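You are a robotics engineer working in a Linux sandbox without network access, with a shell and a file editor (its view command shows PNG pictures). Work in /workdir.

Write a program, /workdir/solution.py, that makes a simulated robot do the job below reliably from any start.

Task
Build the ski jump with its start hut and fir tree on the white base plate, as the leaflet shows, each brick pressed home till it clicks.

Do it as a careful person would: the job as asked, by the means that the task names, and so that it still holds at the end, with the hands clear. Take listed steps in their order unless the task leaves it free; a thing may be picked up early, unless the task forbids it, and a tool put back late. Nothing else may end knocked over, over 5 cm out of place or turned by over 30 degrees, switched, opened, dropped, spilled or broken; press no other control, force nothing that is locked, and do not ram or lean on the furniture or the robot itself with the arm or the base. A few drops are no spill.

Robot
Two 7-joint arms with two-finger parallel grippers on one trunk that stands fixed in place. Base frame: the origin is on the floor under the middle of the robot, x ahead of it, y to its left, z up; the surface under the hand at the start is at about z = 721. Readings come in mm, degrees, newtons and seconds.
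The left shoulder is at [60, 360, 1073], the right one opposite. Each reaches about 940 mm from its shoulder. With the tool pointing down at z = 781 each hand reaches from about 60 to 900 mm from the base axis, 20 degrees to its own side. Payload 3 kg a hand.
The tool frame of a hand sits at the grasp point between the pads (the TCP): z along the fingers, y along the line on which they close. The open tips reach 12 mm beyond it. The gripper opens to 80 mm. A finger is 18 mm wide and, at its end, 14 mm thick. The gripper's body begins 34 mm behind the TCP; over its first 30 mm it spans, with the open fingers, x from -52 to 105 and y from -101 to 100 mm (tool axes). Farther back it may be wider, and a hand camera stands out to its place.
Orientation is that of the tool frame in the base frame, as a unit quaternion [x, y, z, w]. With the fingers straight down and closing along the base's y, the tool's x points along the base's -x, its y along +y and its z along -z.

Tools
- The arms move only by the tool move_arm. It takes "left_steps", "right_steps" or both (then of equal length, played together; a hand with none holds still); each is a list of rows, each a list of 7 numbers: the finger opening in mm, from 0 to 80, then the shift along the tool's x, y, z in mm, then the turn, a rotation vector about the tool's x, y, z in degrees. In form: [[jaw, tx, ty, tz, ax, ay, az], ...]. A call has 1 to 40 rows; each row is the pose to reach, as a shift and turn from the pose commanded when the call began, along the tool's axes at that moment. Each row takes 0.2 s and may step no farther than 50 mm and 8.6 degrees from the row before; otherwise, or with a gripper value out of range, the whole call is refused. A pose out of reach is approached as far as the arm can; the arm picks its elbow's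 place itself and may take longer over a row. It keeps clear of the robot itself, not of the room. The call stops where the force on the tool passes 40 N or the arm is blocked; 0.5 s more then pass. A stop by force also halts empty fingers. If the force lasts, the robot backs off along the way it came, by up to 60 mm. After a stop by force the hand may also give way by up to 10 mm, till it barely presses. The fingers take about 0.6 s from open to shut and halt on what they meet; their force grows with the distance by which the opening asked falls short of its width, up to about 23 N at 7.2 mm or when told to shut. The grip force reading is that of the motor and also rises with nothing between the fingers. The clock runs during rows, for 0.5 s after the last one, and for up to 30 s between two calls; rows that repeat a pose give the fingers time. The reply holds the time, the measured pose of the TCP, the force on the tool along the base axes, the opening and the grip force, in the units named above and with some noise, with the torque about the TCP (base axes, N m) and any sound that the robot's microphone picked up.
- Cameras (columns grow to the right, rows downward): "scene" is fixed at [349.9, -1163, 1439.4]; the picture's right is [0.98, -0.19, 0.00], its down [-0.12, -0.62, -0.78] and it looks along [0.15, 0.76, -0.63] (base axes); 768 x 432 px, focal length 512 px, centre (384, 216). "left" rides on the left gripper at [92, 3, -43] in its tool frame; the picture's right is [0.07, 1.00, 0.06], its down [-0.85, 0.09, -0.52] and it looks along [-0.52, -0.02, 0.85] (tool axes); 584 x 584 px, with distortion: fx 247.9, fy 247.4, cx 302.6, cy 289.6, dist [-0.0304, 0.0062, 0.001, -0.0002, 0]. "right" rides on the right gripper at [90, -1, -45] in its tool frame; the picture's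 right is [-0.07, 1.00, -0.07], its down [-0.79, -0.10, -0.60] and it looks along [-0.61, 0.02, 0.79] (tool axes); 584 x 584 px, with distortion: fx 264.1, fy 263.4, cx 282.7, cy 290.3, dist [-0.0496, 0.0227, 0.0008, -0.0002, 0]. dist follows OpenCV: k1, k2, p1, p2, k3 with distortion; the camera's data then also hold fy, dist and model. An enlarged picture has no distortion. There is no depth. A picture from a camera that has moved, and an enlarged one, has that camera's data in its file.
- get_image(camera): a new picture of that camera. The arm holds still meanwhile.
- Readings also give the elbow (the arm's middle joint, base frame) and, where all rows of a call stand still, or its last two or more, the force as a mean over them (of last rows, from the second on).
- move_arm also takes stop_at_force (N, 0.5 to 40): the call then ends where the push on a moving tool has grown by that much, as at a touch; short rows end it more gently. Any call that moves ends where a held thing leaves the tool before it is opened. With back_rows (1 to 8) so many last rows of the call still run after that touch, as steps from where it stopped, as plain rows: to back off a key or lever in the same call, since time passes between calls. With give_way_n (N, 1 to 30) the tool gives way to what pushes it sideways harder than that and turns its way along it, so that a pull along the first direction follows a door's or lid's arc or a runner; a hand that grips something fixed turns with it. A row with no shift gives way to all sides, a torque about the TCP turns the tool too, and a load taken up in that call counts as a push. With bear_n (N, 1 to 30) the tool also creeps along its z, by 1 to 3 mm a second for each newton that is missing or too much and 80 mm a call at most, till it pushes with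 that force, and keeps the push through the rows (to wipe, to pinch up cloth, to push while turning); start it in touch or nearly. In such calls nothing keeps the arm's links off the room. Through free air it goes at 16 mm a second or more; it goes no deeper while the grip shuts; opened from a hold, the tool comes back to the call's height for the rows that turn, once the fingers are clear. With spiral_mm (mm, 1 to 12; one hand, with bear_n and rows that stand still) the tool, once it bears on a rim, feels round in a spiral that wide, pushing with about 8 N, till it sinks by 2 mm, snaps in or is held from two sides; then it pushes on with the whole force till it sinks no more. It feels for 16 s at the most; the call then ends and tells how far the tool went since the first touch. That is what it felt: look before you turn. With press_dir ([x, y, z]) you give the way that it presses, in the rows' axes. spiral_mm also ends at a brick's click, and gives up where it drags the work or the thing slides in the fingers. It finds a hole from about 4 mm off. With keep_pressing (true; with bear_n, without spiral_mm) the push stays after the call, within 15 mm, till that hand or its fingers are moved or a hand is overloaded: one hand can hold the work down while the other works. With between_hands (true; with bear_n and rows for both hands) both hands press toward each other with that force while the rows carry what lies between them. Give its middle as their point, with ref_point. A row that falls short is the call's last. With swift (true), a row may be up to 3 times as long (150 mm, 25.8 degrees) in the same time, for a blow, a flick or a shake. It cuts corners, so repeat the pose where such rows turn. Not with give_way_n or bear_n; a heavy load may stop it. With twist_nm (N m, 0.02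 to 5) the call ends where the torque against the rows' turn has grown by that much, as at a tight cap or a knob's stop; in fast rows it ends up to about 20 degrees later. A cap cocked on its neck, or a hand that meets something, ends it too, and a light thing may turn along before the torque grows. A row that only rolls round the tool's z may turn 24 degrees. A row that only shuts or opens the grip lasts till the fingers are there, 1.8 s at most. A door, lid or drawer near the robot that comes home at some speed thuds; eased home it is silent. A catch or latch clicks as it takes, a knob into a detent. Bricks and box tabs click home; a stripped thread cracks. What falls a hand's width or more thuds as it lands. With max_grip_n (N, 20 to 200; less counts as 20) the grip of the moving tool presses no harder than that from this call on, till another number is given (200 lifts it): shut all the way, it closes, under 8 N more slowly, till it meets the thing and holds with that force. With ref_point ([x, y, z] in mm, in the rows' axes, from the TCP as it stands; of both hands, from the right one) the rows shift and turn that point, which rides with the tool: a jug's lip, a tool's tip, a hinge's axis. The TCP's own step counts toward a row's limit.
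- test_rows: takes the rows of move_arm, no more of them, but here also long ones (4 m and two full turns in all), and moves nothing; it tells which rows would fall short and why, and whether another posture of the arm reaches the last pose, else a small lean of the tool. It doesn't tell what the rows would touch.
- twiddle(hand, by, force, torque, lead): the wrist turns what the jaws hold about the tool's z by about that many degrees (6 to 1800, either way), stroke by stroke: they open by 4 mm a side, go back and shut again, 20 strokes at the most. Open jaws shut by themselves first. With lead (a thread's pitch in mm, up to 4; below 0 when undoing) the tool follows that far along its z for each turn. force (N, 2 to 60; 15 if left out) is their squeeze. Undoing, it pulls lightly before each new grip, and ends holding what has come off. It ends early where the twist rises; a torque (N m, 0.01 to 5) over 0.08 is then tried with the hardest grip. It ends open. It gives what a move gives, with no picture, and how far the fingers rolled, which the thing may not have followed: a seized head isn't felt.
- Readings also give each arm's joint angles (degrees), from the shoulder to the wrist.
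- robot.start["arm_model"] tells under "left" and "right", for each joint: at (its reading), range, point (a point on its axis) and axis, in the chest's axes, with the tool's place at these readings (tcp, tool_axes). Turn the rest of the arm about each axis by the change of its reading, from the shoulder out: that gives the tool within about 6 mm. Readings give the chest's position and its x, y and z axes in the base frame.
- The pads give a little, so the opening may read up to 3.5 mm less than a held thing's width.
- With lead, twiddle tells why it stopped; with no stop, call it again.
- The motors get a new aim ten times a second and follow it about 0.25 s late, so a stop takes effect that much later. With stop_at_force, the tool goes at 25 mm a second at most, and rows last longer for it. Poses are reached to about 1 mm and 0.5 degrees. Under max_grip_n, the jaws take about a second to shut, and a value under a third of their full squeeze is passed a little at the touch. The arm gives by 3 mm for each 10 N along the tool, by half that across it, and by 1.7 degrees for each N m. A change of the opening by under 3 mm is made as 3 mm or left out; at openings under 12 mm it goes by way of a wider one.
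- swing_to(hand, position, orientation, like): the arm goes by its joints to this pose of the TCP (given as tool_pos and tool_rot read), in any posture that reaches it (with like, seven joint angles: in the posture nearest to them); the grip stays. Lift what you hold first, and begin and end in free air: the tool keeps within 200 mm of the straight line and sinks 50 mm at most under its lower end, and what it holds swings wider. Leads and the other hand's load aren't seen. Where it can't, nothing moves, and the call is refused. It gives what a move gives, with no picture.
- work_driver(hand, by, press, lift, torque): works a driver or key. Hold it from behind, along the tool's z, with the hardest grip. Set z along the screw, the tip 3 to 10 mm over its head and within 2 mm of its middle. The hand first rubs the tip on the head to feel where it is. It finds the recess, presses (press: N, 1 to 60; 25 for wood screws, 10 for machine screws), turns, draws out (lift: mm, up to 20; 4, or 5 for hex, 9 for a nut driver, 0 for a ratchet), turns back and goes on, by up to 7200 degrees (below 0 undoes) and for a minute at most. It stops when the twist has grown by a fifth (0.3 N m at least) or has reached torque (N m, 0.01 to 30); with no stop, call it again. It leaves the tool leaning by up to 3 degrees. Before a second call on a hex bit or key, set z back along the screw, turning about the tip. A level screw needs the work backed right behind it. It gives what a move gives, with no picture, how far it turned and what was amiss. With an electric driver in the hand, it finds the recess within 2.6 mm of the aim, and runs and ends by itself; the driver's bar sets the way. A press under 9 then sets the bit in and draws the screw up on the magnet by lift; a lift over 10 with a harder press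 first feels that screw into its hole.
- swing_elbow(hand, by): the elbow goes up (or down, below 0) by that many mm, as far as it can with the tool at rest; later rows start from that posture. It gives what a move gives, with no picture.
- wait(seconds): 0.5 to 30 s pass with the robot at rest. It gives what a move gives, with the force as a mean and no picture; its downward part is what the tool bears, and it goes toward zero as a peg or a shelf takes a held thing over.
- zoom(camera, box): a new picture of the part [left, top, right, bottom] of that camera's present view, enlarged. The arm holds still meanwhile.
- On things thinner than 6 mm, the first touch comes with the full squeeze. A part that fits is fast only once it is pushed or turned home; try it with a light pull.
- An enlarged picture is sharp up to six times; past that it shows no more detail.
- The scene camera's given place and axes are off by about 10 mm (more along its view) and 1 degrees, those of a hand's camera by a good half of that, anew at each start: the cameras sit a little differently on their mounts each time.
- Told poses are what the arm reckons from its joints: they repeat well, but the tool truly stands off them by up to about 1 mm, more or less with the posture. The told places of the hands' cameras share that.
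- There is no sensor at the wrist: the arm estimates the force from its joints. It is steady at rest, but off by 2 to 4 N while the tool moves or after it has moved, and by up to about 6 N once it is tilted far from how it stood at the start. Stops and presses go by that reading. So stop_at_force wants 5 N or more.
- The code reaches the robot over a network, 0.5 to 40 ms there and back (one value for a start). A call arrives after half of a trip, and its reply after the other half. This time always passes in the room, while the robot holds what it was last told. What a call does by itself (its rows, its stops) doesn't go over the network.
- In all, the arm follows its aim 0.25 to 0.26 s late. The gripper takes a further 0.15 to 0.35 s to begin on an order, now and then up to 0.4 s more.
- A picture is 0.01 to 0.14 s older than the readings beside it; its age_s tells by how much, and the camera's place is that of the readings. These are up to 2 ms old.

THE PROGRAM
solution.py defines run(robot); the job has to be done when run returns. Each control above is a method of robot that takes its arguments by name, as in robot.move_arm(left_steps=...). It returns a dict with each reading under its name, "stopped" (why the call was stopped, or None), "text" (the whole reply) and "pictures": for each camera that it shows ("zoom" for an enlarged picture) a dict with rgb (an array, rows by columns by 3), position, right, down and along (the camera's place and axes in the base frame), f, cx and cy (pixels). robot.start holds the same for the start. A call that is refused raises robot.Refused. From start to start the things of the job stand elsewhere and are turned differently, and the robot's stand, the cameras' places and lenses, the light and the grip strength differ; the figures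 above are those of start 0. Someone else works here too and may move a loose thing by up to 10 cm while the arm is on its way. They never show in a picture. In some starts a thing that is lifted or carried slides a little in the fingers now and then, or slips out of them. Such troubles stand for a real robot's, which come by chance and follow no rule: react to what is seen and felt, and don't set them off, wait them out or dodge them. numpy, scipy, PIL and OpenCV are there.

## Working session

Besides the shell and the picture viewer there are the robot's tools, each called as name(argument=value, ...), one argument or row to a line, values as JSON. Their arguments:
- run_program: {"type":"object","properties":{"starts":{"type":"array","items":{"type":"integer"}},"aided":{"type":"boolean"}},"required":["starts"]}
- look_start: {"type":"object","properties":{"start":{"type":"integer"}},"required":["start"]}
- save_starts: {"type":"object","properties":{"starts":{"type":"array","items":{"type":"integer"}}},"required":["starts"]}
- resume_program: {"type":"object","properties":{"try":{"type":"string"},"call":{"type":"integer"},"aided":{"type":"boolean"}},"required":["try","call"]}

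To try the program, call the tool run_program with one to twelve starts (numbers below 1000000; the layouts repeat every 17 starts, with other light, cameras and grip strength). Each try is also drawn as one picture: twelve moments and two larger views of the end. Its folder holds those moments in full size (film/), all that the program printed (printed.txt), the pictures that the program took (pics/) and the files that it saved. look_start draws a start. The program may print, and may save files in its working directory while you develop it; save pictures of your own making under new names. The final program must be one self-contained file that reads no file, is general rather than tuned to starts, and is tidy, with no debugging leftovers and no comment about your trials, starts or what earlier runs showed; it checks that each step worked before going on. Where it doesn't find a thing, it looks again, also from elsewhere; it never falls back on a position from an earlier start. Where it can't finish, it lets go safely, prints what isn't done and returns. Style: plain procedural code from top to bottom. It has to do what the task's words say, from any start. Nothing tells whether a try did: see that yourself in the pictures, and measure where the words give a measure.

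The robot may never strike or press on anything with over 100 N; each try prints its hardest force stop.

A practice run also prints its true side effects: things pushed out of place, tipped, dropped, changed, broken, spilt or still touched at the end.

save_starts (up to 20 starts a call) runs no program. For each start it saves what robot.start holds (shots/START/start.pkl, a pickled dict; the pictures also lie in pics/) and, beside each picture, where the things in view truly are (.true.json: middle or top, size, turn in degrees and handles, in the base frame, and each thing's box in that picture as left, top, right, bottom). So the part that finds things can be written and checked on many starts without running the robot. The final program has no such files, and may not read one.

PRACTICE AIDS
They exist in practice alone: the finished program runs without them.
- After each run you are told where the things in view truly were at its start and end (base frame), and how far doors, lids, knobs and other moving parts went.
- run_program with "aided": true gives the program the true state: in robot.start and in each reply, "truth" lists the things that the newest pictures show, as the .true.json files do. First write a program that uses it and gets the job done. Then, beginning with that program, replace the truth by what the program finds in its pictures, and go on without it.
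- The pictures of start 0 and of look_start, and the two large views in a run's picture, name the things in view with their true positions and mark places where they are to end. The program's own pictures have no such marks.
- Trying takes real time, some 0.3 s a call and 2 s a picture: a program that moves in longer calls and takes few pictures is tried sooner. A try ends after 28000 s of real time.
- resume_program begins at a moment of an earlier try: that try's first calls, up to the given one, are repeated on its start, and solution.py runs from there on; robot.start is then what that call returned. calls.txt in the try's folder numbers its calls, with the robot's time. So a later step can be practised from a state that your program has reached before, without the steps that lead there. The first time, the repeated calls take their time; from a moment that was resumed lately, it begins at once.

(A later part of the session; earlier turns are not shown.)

```bash
cd /workdir && cat src/p5.py && cat dev/tail.py dev/ev dev/ck dev/x_res.py
```

```text
# ---------------------------------------------------------------- taking a piece

def seat_of(step):
    """A step's piece as it is to sit, in the plate's frame."""
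    _, _, i, j, plates, yaw = step
    return level(PITCH * (i - 6), PITCH * (j - 4), FLAT * (plates + 1), yaw)


def building_grips(job, step, spare):
    """The grips with which a piece can be set in: (cost, tool in the piece's frame, width)."""
    shape, seat = SHAPES[step[1]], job["plate"] @ seat_of(step)
    height, grips = shape["size"][2], []
    tips = {"tile": [2.8], "slope": [6.9, 11.9]}.get(shape["form"], [1.4] if height < TALL else [8.4, 11.9])
    for side in (0, 90, 180, 270):
        width = shape["size"][0 if side % 180 else 1]
        if width < 20 or (shape["form"] == "slope" and side % 180):
            continue
        cam = raised(seat, 26) @ hand_pose([0, 0, TIP + tips[0]], side) @ job["mount"] @ job["fix"]
        seen = seen_edges(model_parts(job), cam[:3, 3])[:, :3]
        seen = seen[framed(job["lens"], pixels(dict(job["lens"], cam=cam), seen))]
        for tip in tips:
            for shift in (0, 4, -4):
                G = level(yaw=side) @ hand_pose([shift, 0, TIP + tip], 0)
                points = np.vstack([hand_points(job, width), hand_points(job, width + 8)])
                slack = STUD_H - tip + 0.5 if shape["form"] == "tile" else -1
                if clearance(points, seat @ G, obstacles(job, spare), 2) > -slack and strain_of(seat @ G) < 1:
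                    cost = 1500 / (len(seen) + 1) + strain_of(seat @ G) + abs(shift) / 4 + (tip - tips[0]) / 4
                    grips.append((cost + width / 100, G, width))
    return grips


def room_for(job, piece, T, width, span):
    """A safe opening for the hand at T round this piece, and a cost for how tight it is; None if there is none."""
    things = obstacles(job, piece)
    if clearance(hand_points(job, width), T, things, 1) > 0.5 and forearm_clear(T, things):
        for spare, margin, cost in ((14, 5, 0), (10, 2.5, 0.3), (6, 1.5, 0.8)):
            if span + spare <= 80 and clearance(hand_points(job, span + spare), T, things, margin) > margin / 2:
                return span + spare, cost
    return None


def direct_grasps(job, piece, at, grips):
    """Ways to take the piece, lying at the pose `at`, in one of the building grips."""
    grasps = []
    for turn in range(0, 360, SHAPES[piece["kind"]]["period"]):
        for cost, G, width in grips:
            T = at @ level(yaw=turn) @ G
            room = strain_of(T) < 1 and room_for(job, piece, T, width, width)
            if room:
                cost += room[1] + strain_of(T) + abs(twist_of(T) - 60) / 400
                grasps.append(dict(piece=piece, G=level(yaw=turn) @ G, held=inv(G), width=width, jaw=room[0], cost=cost))
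    return grasps


def release_pose(job, held, most=90):
    """The hand's pose over a surface at z = 0 in which the held piece is let go most upright, and its cost."""
    tilts = np.arange(-7 * most // 10, most)
    ups = np.c_[np.sin(np.radians(tilts)), 0 * tilts, -np.cos(np.radians(tilts))]
    foot = (shell(held, 0) @ ups.T).min(0)
    fall = np.maximum(foot + 1 - (hand_points(job, 40) @ ups.T).min(0), 0)
    lean = np.degrees(np.arccos(np.clip(ups @ held["T"][:3, 2], -1, 1)))
    size = SHAPES[held["kind"]]["size"]
    tipping = heading([size[abs(held["T"][1, :2]).argmin()], size[2]])
    falls_back = lean > (83 + tipping if tipping > 15 else 75)
    cost = lean / 57 + (lean > 0.6 * tipping) / 2 + fall / 10 + 10 * falls_back + abs(tilts) / 1000
    return hand_pose([0, 0, (fall - foot)[cost.argmin()]], 0, tilts[cost.argmin()]), cost.min()


def rough_grasps(job, piece):
    """Ways to get hold of a piece however it lies, also aslant and askew; first those that best stand it up."""
    shape, at, middle = SHAPES[piece["kind"]], piece["T"], middle_of(piece)
    if shape["form"] == "round" and abs(at[2, 2]) < 0.98:
        at = at @ level(yaw=heading(at[2]))
    points, hand, grasps = shell(piece, 0), hand_points(job, 40), []
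    body = bodies(parts_of([piece]))
    for k, way in product(range(3), (1, -1)):
        across = way * at[:3, k]
        if abs(across[2]) > 0.5:
            continue
        ahead = unit(np.cross(across, Z))
        frame = pose(middle, np.c_[ahead, across, np.cross(ahead, across)])
        length, width, _ = np.ptp(apply(inv(frame), points), axis=0)
        end = max(length / 2 - 9, 5)
        for tilt, shift, rise in product((0, 15, 25, 35, 45, -12, -20, -27), (0, end, -end), (1.5, 4, 7, 10, 14, 20, 27, 35)):
            T = frame @ hand_pose([shift, 0, 0], 0, tilt) @ level(z=-8)
            tip = apply(T, lattice([-9, 9], [0], [TIP]))[:, 2].min()
            T[:3, 3] += frame[:3, 2] * (max(points[:, 2].min(), job["table"]) + rise - tip) / frame[2, 2]
            pads = [lattice([-8, -4, 0, 4, 8], [y], np.linspace(-4, 11, 6)) for y in (width / 2 - 1, 1 - width / 2)]
            touch = min((depth_in(apply(T, pad), body) > 0).mean() for pad in pads)
            held = dict(piece, T=inv(T) @ piece["T"])
            if touch < 0.09 or apply(T, hand)[:, 2].min() < job["table"] + 1 or shell(held, 0)[:, 2].min() < -30:
                continue
            cost = 4 * release_pose(job, held)[1] + abs(tilt) / 40 + abs(shift) / 30 + width / 100 - touch
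            cost += shape["form"] == "slope" and k != 1
            for skew in (0, 15, -15, 30, -30):
                turned = frame @ level(shift, yaw=skew) @ level(-shift) @ inv(frame) @ T
                span = width / np.cos(np.radians(skew)) + 30 * np.tan(np.radians(abs(skew)))
                if strain_of(turned) < 1:
                    grasps.append(dict(piece=piece, G=inv(piece["T"]) @ turned, held=held["T"], width=width, jaw=span,
                                       cost=cost + strain_of(turned) + abs(skew) / 15))
    rooms = ((grasp, room_for(job, piece, piece["T"] @ grasp["G"], grasp["width"], grasp["jaw"]))
             for grasp in cheapest(grasps))
    return list(islice((dict(grasp, jaw=room[0], cost=grasp["cost"] + room[1]) for grasp, room in rooms if room), 60))


def cheapest(grasps):
    return sorted(grasps, key=lambda grasp: grasp["cost"])


def best_grasp(job, grasps):
    """The cheapest grasp that the arm can reach; each earlier try at much the same one counts against it."""
    for grasp in grasps:
        grasp["T"] = grasp["piece"]["T"] @ grasp["G"]
        grasp["cost"] += sum(norm(vec(inv(T) @ grasp["T"])) < 14 for T in job["tried"])
    for _ in range(2):
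        best = next((grasp for grasp in cheapest(grasps)[:40] if can_reach(job, grasp["T"])), None)
        if best or not grasps or not right_elbow(job, 15):
            return best
    return None


def let_go(job, aim, lift=0):
    """Takes the load off the hand, back to the line of that aim, opens it a little and lifts it off."""
    job["held"] = None
    move(job, [raised(aim, miss_of(job, aim)[2] + lift)])
    print("   unload", job["force"])  #D
    move(job, [job["aim"]], job["reply"]["right_opening"] + 9, hold=1)
    move(job, [raised(job["aim"], 40)], stride=15)


def look_closely(job, piece):
    """Measures the piece under the hand anew, unless it is hidden; False if it is gone or lies on another face."""
    kind, before = piece["kind"], piece["T"]
    view = look(job, middle_of(piece) + 75 * circle(8))
    scan(job, view, before[:3, 3], 75)
    if not any(other is piece for other in job["loose"]):
        return False
    free = ANY if piece["fallen"] else (0, 1, 2, 5)
    at, score, shown = fit([view], alone(kind), piece["T"], free, screens=obstacles(job, piece), trust=0.7)
    if shown < 40:
        print("   hidden", shown)  #D
        return True
    overturned = at @ motion([0, 0, SHAPES[kind]["size"][2], 180, 0, 0])
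    weight, doubt = (evidence([view], kind, T, obstacles(job, piece))[1] for T in (at, overturned))
    print("   seen", vec(inv(before) @ at), round(score, 2), round(weight), round(doubt))  #D
    if score > 0.45 if piece["fallen"] else score > 0.55 and weight > doubt:
        piece["T"] = at
        return True
    forget(job, piece)
    if score > 0.45:
        gaps = {part: colour_gap(np.mean(piece["tints"]), hue) for part, hue in job["hues"].items() if part[1] == kind}
        examine(job, middle_of(piece), min(gaps, key=gaps.get))
    return False


def take(job, grasp):
    """Grips the piece and lifts it; False if it has moved or isn't held."""
    piece, before = grasp["piece"], grasp["piece"]["T"]
    T, points = grasp["T"], hand_points(job, grasp["jaw"])
    job["tried"].append(T)
    up = unit(Z - T[2, 1] * T[:3, 1])
    back = max(job["table"] + 56, shell(piece, 0)[:, 2].max() + 13) - apply(T, TIP * Z)[2] + 9 * abs(T[2, 0])
    print("  take", piece["kind"], vec(before), "twist", round(twist_of(T)), "cost", round(grasp["cost"], 2), "jaw", round(grasp["jaw"]), "up", T[2, :3])  #D
    if not travel(job, level(*up * back) @ T, grasp["jaw"]) or not look_closely(job, piece):
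        return False
    T = piece["T"] @ grasp["G"]
    if norm(vec(inv(before) @ piece["T"])) > 8 or clearance(points, T, obstacles(job, piece), 0.5) < 0:
        return False
    way = [level(*up * height) @ T for height in (back - 4, 3, 1, 0)]
    if not move(job, way, stride=5, hold=1, stop_at_force=8):
        move(job, way[:1])
        return False
    print("   down", vec(inv(T) @ job["tool"]), job["force"])  #D
    shut = move(job, [T], 0, hold=1)
    print("   shut", job["reply"]["right_opening"], job["reply"]["right_grasp_force"], job["force"])  #D
    forget(job, piece)
    if not shut or abs(job["reply"]["right_opening"] - grasp["width"]) > 5:
        move(job, [job["aim"]], grasp["jaw"], hold=1)
        move(job, way[:1], stride=15)
        return False
    short = vec(inv(job["tool"]) @ T)
    job["held"] = dict(piece, T=level(short[0], 0, short[2]) @ grasp["held"], width=grasp["width"])
    return move(job, [level(*up * 8) @ T, way[0]], stride=25)


def find_in_hand(job):
    """Measures how the piece lies in the fingers; False if it isn't seen there."""
    held, fits = job["held"], []
    view = look(job, apply(job["tool"], np.vstack([shell(held, 7) + rise * Z for rise in (-5, 5)])), margin=-0.5)
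    last, parts = view["tool"] @ held["T"], alone(held["kind"])
    guesses = [raised(last, -slide) for slide in (0, 5, 10, 15, 20, -4)]
    guesses += [view["tool"] @ motion([x, 0, z, 0, turn, 0]) @ held["T"]
                for x, z, turn in ((5, 0, 0), (-5, 0, 0), (0, 7, 0), (0, 2, 12), (0, 2, -12))]
    for guess in guesses:
        fits.append(fit([view], parts, fit([view], parts, guess, ANY, (3, 2, 1.2, 0.8))[0], ANY, (0.8, 0.5, 0.4)))
        if fits[-1][1] > 0.65:
            break
    T, score, _ = best_of(fits)
    if held["kind"] == "tile" and apart(T, last) < 3.5:
        print("   free", vec(inv(last) @ T), round(score, 2))  #D
        T, score, _ = fit([view], parts, last, ANY, (2, 1.2, 0.8, 0.5, 0.4), trust=1)
    print("   in hand", vec(inv(last) @ T), round(score, 2), len(fits))  #D
    if score > 0.4:
        held["T"] = inv(view["tool"]) @ T
    return score > 0.4


def free_spots(job, shunned):
    """Open places on the table, among the things that were seen on it; the best first."""
    spots = square(np.r_[job["plate"][:2, 3], job["table"]], 500, 15).reshape(-1, 3)
    spots = spots[abs(norm(spots[:, :2] - SHOULDER[:2], axis=1) - 550) < 190]
    inside = np.array([cv2.pointPolygonTest(job["ground"], (spot[0], spot[1]), True) for spot in spots])
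    spots, inside = spots[inside > 15], inside[inside > 15]
    room = sum(skyline(spots, obstacles(job), margin) < 0 for margin in range(20, 75, 5))
    merit, best = room + np.minimum(inside, 50) / 50 - norm(spots - job["tool"][:3, 3], axis=1) / 150, []
    if job["held"]["fallen"]:
        merit += sum(skyline(spots, fixtures(job), margin) < 0 for margin in range(60, 180, 15))
    merit -= sum(30 * (norm((spots - place)[:, :2], axis=1) < 190) for place in shunned)
    for k in np.argsort(-merit):
        if room[k] and len(best) < 10 and all(norm(spots[k] - other) > 35 for other in best):
            best.append(spots[k])
    return best


def way_to_put(job, spots, release, points, grips):
    """Where the hand can take that pose, if possible so that the piece can then be had in one of the grips."""
    held, best = job["held"], None
    for spot in spots:
        choices = [best] if best else []
        for yaw in range(0, 360, 30):
            T = level(*spot, yaw) @ release
            at = level(*(T @ held["T"])[:2, 3], spot[2], heading((T @ held["T"])[:, 0]))
            if strain_of(T) < 0.8 and clearance(points, T, obstacles(job), 6) > 3:
                cost = min([grasp["cost"] for grasp in direct_grasps(job, held, at, grips)] + [9])
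                cost += 10 * max(0, unit(SHOULDER - spot)[:2] @ T[:2, 2]) + 8 * (not forearm_clear(T, obstacles(job)))
                choices.append(dict(T=T, at=at, cost=cost + abs(twist_of(T) - twist_of(job["tool"])) / 500))
        best = next((way for way in cheapest(choices) if way is best or can_reach(job, way["T"])), None)
        if best and best["cost"] < min([grip[0] for grip in grips] + [9]) + 1:
            break
    return best


def put_down(job, grips=(), shunned=()):
    """Sets the held piece on an open place, as upright as there is room for."""
    held = job["held"]
    for _ in range(3):
        points, planned = hand_points(job, job["reply"]["right_opening"] + 10, held), held["T"]
        spots = free_spots(job, shunned)
        ways = (way_to_put(job, spots, release_pose(job, held, most)[0], points, grips) for most in (90, 52, 44, 30, 5))
        best = next(filter(None, ways), None)
        if not best or not travel(job, raised(best["T"], 52)):
            print("   no put down", bool(best))  #D
            return
        T, at = best["T"], best["at"]
        print("  put down", vec(at), "up", (T @ held["T"])[2, 2].round(2), T[2, :3])  #D
        find_in_hand(job)
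        view = look(job, at[:3, 3] + 75 * circle(8))
        view["screens"].append((SHAPES[held["kind"]], view["tool"] @ held["T"]))
        scan(job, view, at[:3, 3], 60)
        if apart(planned, held["T"]) < 5 and clearance(points, T, obstacles(job), 3) > 0:
            move(job, [raised(T, height) for height in (8, 6, 4, 2.5, 1.5, 0.5)], stride=5, stop_at_force=6)
            if job["held"]:
                let_go(job, job["aim"])
                job["trail"].append((held["kind"], at[:3, 3]))
                if (T @ held["T"])[2, 2] > 0.96:
                    job["loose"].append(dict(held, T=at, fallen=False))
            return


def fetch(job, step):
    """Gets the step's piece into the hand in a building grip, or does one thing that leads there."""
    pieces = matches(job, *step[:2])
    pieces = [piece for piece in pieces if piece["fallen"]] or pieces
    grips = building_grips(job, step, pieces[0] if pieces[0]["fallen"] else None)
    grasp = best_grasp(job, [grasp for piece in pieces if piece["T"][2, 2] > 0.995
                             for grasp in direct_grasps(job, piece, piece["T"], grips)])
    if grasp:
        return take(job, grasp)
    crowded = pieces[0]["T"] if grips else job["plate"] @ seat_of(step)
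    for piece in sorted(job["loose"], key=lambda other: norm((other["T"] - crowded)[:2, 3])):
        grasp = norm((piece["T"] - crowded)[:2, 3]) < 160 and best_grasp(job, rough_grasps(job, piece))
        if grasp:
            if take(job, grasp):
                wanted = piece is pieces[0] and grips
                put_down(job, grips if wanted else (), () if wanted else [crowded[:3, 3]])
            break
    return False



np.set_printoptions(suppress=True, precision=2, linewidth=200)
_run = run
def run(robot):
    import traceback
    try:
        _run(robot)
    except Exception:
        print(traceback.format_exc())
    print(' ' * 2500)
def dump(job, **more):
    import pickle
    name = f'job{len(job["model"]) - 1:02d}' + (f'_{job["reply"]["clock"]:.0f}' if more else '')
    slim = lambda view: {k: v for k, v in view.items() if k != "tones"}
    if "view" in more: more["views"] = [more.pop("view")]
    if more: more["views"] = [slim(v) for v in more["views"]]
    pickle.dump({k: v for k, v in job.items() if k not in ('robot', 'lens', 'reply')} | more, open(name + '.pkl', 'wb'))
#!/usr/bin/env python
import re,sys,glob
for d in sorted(sum([glob.glob(f'/workdir/runs/{a}*') for a in sys.argv[1:]],[])):
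    t=open(d+'/printed.txt').read(); print('==',d.split('/')[-1])
    t=re.sub(r' +',' ',t).replace('[ ','[').replace('. ',' ').replace('.]',']').replace(' ]',']')
    head,*steps=t.split('\nSTEP ')
    for k,s in enumerate([head]+steps):
        ev=[]
        for l in s.split('\n')[1:]:
            l=l.strip(); w=l.split(' ')[0]
            if k==0 and w not in('missing','STOP','The','Traceback','File','Not') and 'Error' not in l: continue
            if w=='search': ev.append('srch')
            elif w=='STOP': ev.append('STOP '+l.split()[1]+(' limit' if 'limit' in l else ' touch' if 'asked' in l else ' slip' if 'left the' in l else l[10:70])+' r'+''.join(re.findall(r'row (\d+)',l)))
            elif w=='put': ev.append('put '+l.split(' up ')[1].split(' ')[0])
            elif w=='INJECT': ev.append('INJ')
            elif w in('hint','fallen'):
                b=re.findall(r'\[([^\]]*)\]',l); ev.append(f"{w} {b[0]} u{b[1].split()[-1]} {l.split(']')[-1].strip()}")
            elif w=='refound':
                b=[float(x) for x in re.findall(r'\[([^\]]*)\]',l)[0].split()]
                if max(map(abs,b))>3 or float(l.split()[-1])<.6: ev.append(l)
            elif w in('gone','new','LOST','missing','Not','The','Traceback','File','no','A','swing','CHECK') or 'Error' in l: ev.append(l[:60])
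        n=s.count(' dab '); m=s.count(' seated ')
        if n>2: ev.append(f'dabs {n}')
        if m>2: ev.append(f'seated {m}')
        if ev and ev!=['put 1.0']: print(f'{k-1} '+(' '.join(re.findall(r"'([^']*)'",s.split('\n')[0])[1:])+' '+s.split('\n')[0].split()[-1].split('.')[0] if k else ''),'|'.join(ev)[:560])
#!/usr/bin/env python
import re,sys,glob
for d in sorted(sum([glob.glob(f'/workdir/runs/{a}*') for a in sys.argv[1:]],[])):
    t=open(d+'/printed.txt').read(); out=[]
    for k,s in enumerate(t.split('\nSTEP ')[1:]):
        L=s.split('\n'); o=[]
        for i,l in enumerate(L):
            if 'heard' in l:
                n=next((m for m in L[i+1:i+3] if re.match(r' *(dab|press|steer)',m)),None)
                o.append(('' if 'click' in l else l.split()[1])+(f"{float(re.findall(r'\[([^]]*)',n)[0].split()[2]):.1f}" if n else L[i+1].split()[0]))
        se=[l for l in L if 'seated' in l]
        out.append(f"{k}:"+','.join(o[:4])+(f"({float(re.findall(r'\[([^]]*)',se[-1])[0].split()[2]):.1f} {se[-1].split()[-1][1:]})" if se else ''))
    print(d.split('/')[-1],' '.join(out))

def resumed(robot, path, upto):
    import pickle
    job = pickle.load(open('/workdir/runs/' + path, 'rb'))
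    r = robot.get_image(camera="right")
    job.update(robot=robot, reply=robot.start, tool=measured(robot.start), aim=measured(robot.start), lens=r["pictures"]["right"],
               jaw=robot.start["right_opening"], held=None)
    job["model"] = job["model"][:1] + [(SHAPES[s[1]], seat_of(s)) for s in STEPS[:upto]]
    return job

def poke(job, i, j, z, side, most=30, tilt=0):
    T = job["plate"] @ level(PITCH * (i - 6), PITCH * (j - 4), z, side) @ hand_pose([0, 0, 0], 0)
    if abs(twist_of(T)) > 100: T = T @ level(yaw=180)
    T = T @ motion([0, 0, 0, 0, tilt, 0]) @ level(9 * np.sign(tilt), 0, -TIP)
    print("POKE", i, j, z, round(twist_of(T)), clearance(hand_points(job, 0), T, model_parts(job), 1))
    travel(job, raised(T, 25), 0)
    move(job, [raised(T, 3)], stride=5, hold=1)
    rest = job["force"]
    while (job["force"] - rest)[2] < most and job["aim"][2, 3] > T[2, 3] - 14 and miss_of(job, T)[2] > -2 and not job["reply"]["stopped"]:
        move(job, [raised(job["aim"], -1.2)])
        print(round(miss_of(job, T)[2], 1), round((job["force"] - rest)[2]), end=" | ")
    move(job, [raised(T, 0)], hold=1)
    move(job, [raised(T, 25)], stride=10)

def pull(job, step, side, tip, width, dx=0):
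    T = job["plate"] @ seat_of(step) @ level(yaw=side) @ hand_pose([dx, 0, TIP + tip], 0)
    if strain_of(T) > 1: T = T @ level(yaw=180)
    print("PULL", step, clearance(hand_points(job, width + 8), T, model_parts(job), 1))
    travel(job, raised(T, 35), width + 8)
    move(job, [T], stride=5, hold=1, stop_at_force=8)
    move(job, [T], 0, hold=1)
    rest = job["force"]
    for k in range(1, 9):
        move(job, [raised(T, 1.2 * k)], hold=1)
        print("    ", miss_of(job, T)[:3], job["force"] - rest, job["reply"]["right_opening"])
    r = job["robot"].get_image(camera="scene")
    for t in r["truth"]:
        if norm(np.array(t["centre"][:2]) - job["plate"][:2, 3]) < 120: print("     ", t["name"][:24], t["foot_top_z"], t["tilt"])
    return T
```

```bash
cd /workdir && cat src/p2.py
```

```text
# ---------------------------------------------------------------- pictures

def told_camera(picture):
    axes = np.c_[picture["right"], picture["down"], picture["along"]]
    return pose(picture["position"], Rotation.from_matrix(axes).as_matrix())


def make_view(picture):
    tones = cv2.GaussianBlur(15 * np.sqrt(picture["rgb"].astype(np.float32) + 40), (0, 0), 0.75)
    tones += 1.3 * (tones - cv2.GaussianBlur(tones, (0, 0), 1.5))
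    return dict(picture, tones=tones, told=told_camera(picture), cam=told_camera(picture), screens=[])


def pixels(view, points):
    local = apply(inv(view["cam"]), points)
    return view["f"] * local[..., :2] / np.maximum(local[..., 2:], 1e-3) + [view["cx"] - 0.5, view["cy"] - 0.5]


def framed(view, uv):
    return ((uv > 4) & (uv < np.array(view["rgb"].shape[1::-1]) - 5)).all(-1)


def sample(image, uv):
    uv = np.clip(uv, -1, 2000).astype(np.float32)
    return cv2.remap(image, uv[..., 0], uv[..., 1], cv2.INTER_LINEAR, borderMode=cv2.BORDER_REPLICATE)


def square(centre, half, step):
    """A level grid of points round the centre."""
    x, y = np.meshgrid(np.arange(-half, half, step), np.arange(-half, half, step))
    return np.dstack([x, y, 0 * x]) + centre


def match_edges(view, edges, T, reach):
    """For each model edge sample, the best picture edge across it within reach."""
    points = apply(T, edges[:, :3])
    uv = pixels(view, points)
    along = unit(pixels(view, apply(T, edges[:, :3] + 0.1 * edges[:, 3:])) - uv)
    across = np.c_[along[:, 1], -along[:, 0]]
    scale = view["f"] / np.maximum(apply(inv(view["cam"]), points)[:, 2], 30)
    span = np.clip(reach * scale, 1.5, 60)[:, None]
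    steps = np.arange(-np.ceil(span.max()) - 2, np.ceil(span.max()) + 3)
    line = uv[:, None] + steps[None, :, None] * across[:, None]
    profile = sum(sample(view["tones"], line + k * along[:, None]) for k in (-1.5, 0, 1.5)) / 3
    slope = norm(profile[:, 2:] - profile[:, :-2], axis=2) / 2
    a, b, c = slope[:, :-2], slope[:, 1:-1], slope[:, 2:]
    offset = steps[2:-2] + np.clip(0.5 * (a - c) / np.minimum(a - 2 * b + c, -1e-6), -1, 1)
    b = np.where((b >= a) & (b > c) & (abs(offset) <= span), b, 0)
    best = np.arange(len(uv)), (b / (b + 15) * np.exp(-(offset / span) ** 2)).argmax(1)
    return uv + offset[best][:, None] * across, across / scale[:, None], b[best] ** 2 / (b[best] ** 2 + 16)


def misfit(views, edges, matches, T):
    return np.concatenate([((pixels(view, apply(T, seen[:, :3])) - at) * across).sum(1)
                           for view, seen, (at, across, _) in zip(views, edges, matches)])


def fit(views, parts, T, free, reaches=(3, 2, 1.2, 0.8, 0.5, 0.5), screens=(), trust=0):
    """Moves a body till its edges lie on those in the views; the given pose counts as `trust` edge samples.

    Returns its pose, the share of its edges in sight that agree, and how many are in sight.
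    """
    edges = []
    for view in views:
        hiding = [(shape, inv(T) @ at) for shape, at in [*screens, *view["screens"]]]
        seen = seen_edges(parts, apply(inv(T), view["cam"][:3, 3]), hiding)
        edges.append(seen[framed(view, pixels(view, apply(T, seen[:, :3])))])
    views, edges = [view for view, seen in zip(views, edges) if len(seen) > 15], [e for e in edges if len(e) > 15]
    if not views:
        return T, 0.0, 0
    axes, drift = np.eye(6)[list(free)], np.zeros(len(free))
    for reach in reaches:
        matches = [match_edges(view, seen, T, reach) for view, seen in zip(views, edges)]
        strength = np.concatenate([match[2] for match in matches])
        pixel = norm(np.vstack([match[1] for match in matches]), axis=1)
        error = misfit(views, edges, matches, T)
        slopes = np.array([misfit(views, edges, matches, nudged(T, 0.01 * axis)) - error for axis in axes]).T / 0.01
        change = np.zeros(len(axes))
        for _ in range(6):
            weight = strength / (1 + ((error + slopes @ change) / np.maximum(0.35 * reach, 0.6 * pixel)) ** 2) ** 2
            weighted = slopes.T * weight
            change = -np.linalg.solve(weighted @ slopes + (trust + 0.05) * np.eye(len(axes)), weighted @ error + trust * drift)
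        T, drift = nudged(T, change @ axes), drift + change
    agree = strength * np.exp(-(misfit(views, edges, matches, T) / np.maximum(0.3, pixel)) ** 2)
    return T, float(agree.mean()), len(agree)


def best_of(fits):
    return max(fits, key=lambda result: result[1])


def alone(kind):
    return [(SHAPES[kind], np.eye(4))]


def evidence(views, kind, T, screens):
    """The share of a piece's edges that the views bear out at this pose, and how much that weighs."""
    _, scores, counts = zip(*(fit([view], alone(kind), T, (0, 1), (0.8, 0.6), screens) for view in views))
    return np.dot(scores, counts) / max(sum(counts), 1), np.dot(np.array(scores) - 0.4, counts) / len(views)


def find_lattice(view, centre):
    """The pose of the bare base plate from its grid of hollow studs, or None. Needs no exact height."""
    grid = square(centre, 220, 0.6)
    uv = pixels(view, grid)
    grey = sample(view["rgb"], uv).min(2).astype(np.float32)
    around = cv2.GaussianBlur(cv2.morphologyEx(grey, cv2.MORPH_CLOSE, np.ones((15, 15))), (0, 0), 2)
    dark = cv2.GaussianBlur(grey, (0, 0), 5) - cv2.GaussianBlur(grey, (0, 0), 2.5)
    inside = ndimage.binary_erosion(framed(view, uv), iterations=6)
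    holes = grid[(dark == ndimage.maximum_filter(dark, 25)) & (dark > 2) & (around > 90) & inside]
    flat = holes[:, 0] + 1j * holes[:, 1]
    pairs = cKDTree(holes).query_pairs(19, output_type="ndarray")
    links = flat[pairs[:, 0]] - flat[pairs[:, 1]]
    links = links[abs(links) > 13]
    if len(links) < 60:
        return None
    votes = abs((links[:, None] / links) ** 4 - 1) < 0.3
    pitch = np.mean(links[votes[votes.sum(1).argmax()]] ** 4) ** 0.25
    steps = (flat - flat[:, None]) / pitch
    near = (abs(steps) < 3.2) & (abs(steps - np.round(steps)) < 0.2)
    seed = near.sum(1).argmax()
    good, cells = near[seed], np.round(np.c_[steps[seed].real, steps[seed].imag])
    for radius in (5, 8, 14):
        warp = cv2.findHomography(holes[good, :2], cells[good])[0] if good.sum() > 12 else None
        if warp is None:
            return None
        exact = cv2.perspectiveTransform(holes[None, :, :2], warp)[0]
        cells = np.round(exact)
        good = (norm(exact - cells, axis=1) < 0.15) & (norm(cells, axis=1) < radius)
    windows = [turned - [i + 5.5, j + 3.5] for turned in (cells, cells[:, ::-1] * [1, -1])
               for i in range(-11, 1) for j in range(-7, 1)]
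    cells = max(windows, key=lambda c: (good & (abs(c) < [6, 4]).all(1)).sum())
    good &= (abs(cells) < [6, 4]).all(1)
    if good.sum() < 65 or (np.ptp(cells[good], axis=0) < [11, 7]).any():
        return None
    rays = apply(inv(view["cam"]), holes[good])
    _, turn, shift = cv2.solvePnP(np.c_[cells[good] * PITCH, np.zeros(good.sum())],
                                  np.ascontiguousarray(rays[:, :2] / rays[:, 2:]), np.eye(3), None)
    T = view["cam"] @ pose(shift[:, 0], cv2.Rodrigues(turn)[0]) @ level(z=-FLAT - STUD_H)
    T, score, _ = best_of(fit([view], alone("base plate"), T @ level(z=rise), ANY, (2, 1.2, 0.8, 0.5, 0.5))
                          for rise in (0, 2))
    return T if score > 0.4 else None


def edge_field(view, grid):
    """The picture's edges laid onto a level grid: strength 0 to 1, at twice the angle of their normal."""
    uv = pixels(view, grid)
    tones = sample(view["tones"], uv)
    field = ((cv2.Sobel(tones, cv2.CV_32F, 1, 0) + 1j * cv2.Sobel(tones, cv2.CV_32F, 0, 1)) ** 2).sum(2) / 64
    return field / (abs(field) + 50) * framed(view, uv)


def propose(views, centre, half, stances, least=0.35, count=8, rise=0, known=()):
    """Likely poses near the centre for each (kind, way to lie), by sliding its top edges over the pictures.

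    It is tried up to `rise` higher too; the edges of the known parts don't count.
    """
    cell = np.array([1.25, 1.25, FLAT / 3])
    outlines = [seen_edges([(SHAPES[kind], stance)], 1e4 * Z) for kind, stance in stances]
    points = np.vstack(outlines)[:, :3] / cell
    pad, depth = int(norm(points[:, :2], axis=1).max()) + 2, int(rise / cell[2]) + 1
    grid = square(centre, half + pad * cell[0], cell[0])
    floor = skyline(grid.reshape(-1, 3), known, 1).reshape(grid.shape[:2]) + 1 - centre[2]
    field = np.array([np.mean([edge_field(view, grid + Z * height) for view in views], axis=0) * (height > floor)
                      for height in cell[2] * np.arange(points[:, 2].max() + depth + 1)])
    maps = [(-100 * field * np.complex64(np.exp(-1j * np.pi * slant / 6))).real.astype(np.int16) for slant in range(12)]
    n, proposals = len(grid) - 2 * pad, []
    for (kind, stance), edges in zip(stances, outlines):
        shape, edges = SHAPES[kind], edges[abs(edges[:, 5]) < 0.75]
        edges = edges[np.linspace(0, len(edges) - 1, int(4 * np.sqrt(len(edges)))).astype(int)]
        yaws = np.arange(0, shape["period"] if abs(stance[2, 2]) > 0.99 else 360, 260 / norm(shape["size"][:2]))
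        totals = np.zeros((len(yaws), depth, n, n), np.int16)
        for total, yaw in zip(totals, yaws):
            turn = level(yaw=yaw)
            cells = np.round(apply(turn, edges[:, :3]) / cell).astype(int) + [pad, pad, 0]
            slants = np.round(heading(apply(turn, edges[:, 3:]).T) / 15).astype(int) % 12
            for (i, j, k), slant in zip(cells.tolist(), slants.tolist()):
                total += maps[slant][k:k + depth, j:j + n, i:i + n]
        best = totals.max(0)
        for _ in range(count):
            k, j, i = np.unravel_index(best.argmax(), best.shape)
            merit = best[k, j, i] / (100 * len(edges))
            if merit < least:
                break
            T = level(*grid[j + pad, i + pad] + k * cell * Z, yaws[totals[:, k, j, i].argmax()]) @ stance
            proposals.append(dict(kind=kind, T=T, weight=merit * np.sqrt(len(edges))))
            best[:, max(j - 6, 0):j + 7, max(i - 6, 0):i + 7] = 0
    return ranked(proposals)


def ranked(pieces):
    return sorted(pieces, key=lambda piece: -piece["weight"])


def parts_of(pieces):
    return [(SHAPES[piece["kind"]], piece["T"]) for piece in pieces]


def shell(piece, grow):
    """Points on the piece's edges, moved outward by so much."""
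    shape = SHAPES[piece["kind"]]
    return apply(piece["T"], shape["edges"][::2, :3] * (1 + [2, 2, 0] / shape["size"] * grow))


def middle_of(piece):
    return apply(piece["T"], SHAPES[piece["kind"]]["size"] * Z / 2)


def on_show(view, piece, others):
    """Whether the piece lies well inside the picture, and little of it is hidden."""
    free = in_sight(shell(piece, -2), view["cam"][:3, 3], parts_of(others) + view["screens"])
    return framed(view, pixels(view, shell(piece, 5))).all() and free.mean() > 0.75


def overlap(piece, other):
    return any((skyline(shell(a, -1), parts_of([b]), -1) > a["T"][2, 3] + 2).mean() > 0.05
               for a, b in ((piece, other), (other, piece)))


def tint_of(view, piece):
    """The piece's hue and saturation, as the angle and length of a complex number."""
    rgb = np.median(sample(view["rgb"], pixels(view, shell(piece, -2))[None]), axis=1)
    hue, saturation, value = cv2.cvtColor(rgb[None].astype(np.float32) / 255, cv2.COLOR_RGB2HSV)[0, 0]
    return saturation * value / max(value, 0.25) * np.exp(1j * np.radians(hue))


def colour_gap(tint, hue):
    """How badly a tint suits a hue, or grey and black for None; glare pales a colour, but leaves its hue."""
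    if hue is None:
        return abs(tint)
    along = tint * np.exp(-1j * np.radians(hue))
    return np.hypot(max(0, 0.4 - along.real), 0.7 * along.imag)


def detect(view, centre, half, wanted):
    """Upright pieces of the wanted (hue, kind); of rival readings, that which explains most edges counts."""
    found, pieces = [], []
    for guess in propose([view], centre, half, [(kind, np.eye(4)) for kind in {kind for _, kind in wanted}]):
        kind = guess["kind"]
        T, score, n = fit([view], alone(kind), guess["T"], UPRIGHT, (2, 1.2, 0.8, 0.6))
        share = n / len(seen_edges([(SHAPES[kind], T)], view["cam"][:3, 3]))
        if score > 0.52 and share > 0.4:
            weight = share * len(seen_edges(alone(kind), 1e4 * Z)) * (score - 0.4)
            found.append(dict(kind=kind, T=T, score=score, weight=weight))
    for piece in ranked(found):
        piece["tint"] = tint_of(view, piece)
        gap = min(colour_gap(piece["tint"], hue) for hue, kind in wanted if kind == piece["kind"])
        allowed = min(0.25 if piece["kind"] == "tile" else 0.5, 1.5 * piece["score"] - 0.72)
        if gap < allowed and not any(overlap(piece, other) for other in pieces):
            pieces.append(piece)
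    return [piece for k, piece in enumerate(pieces) if on_show(view, piece, pieces[:k])]
```

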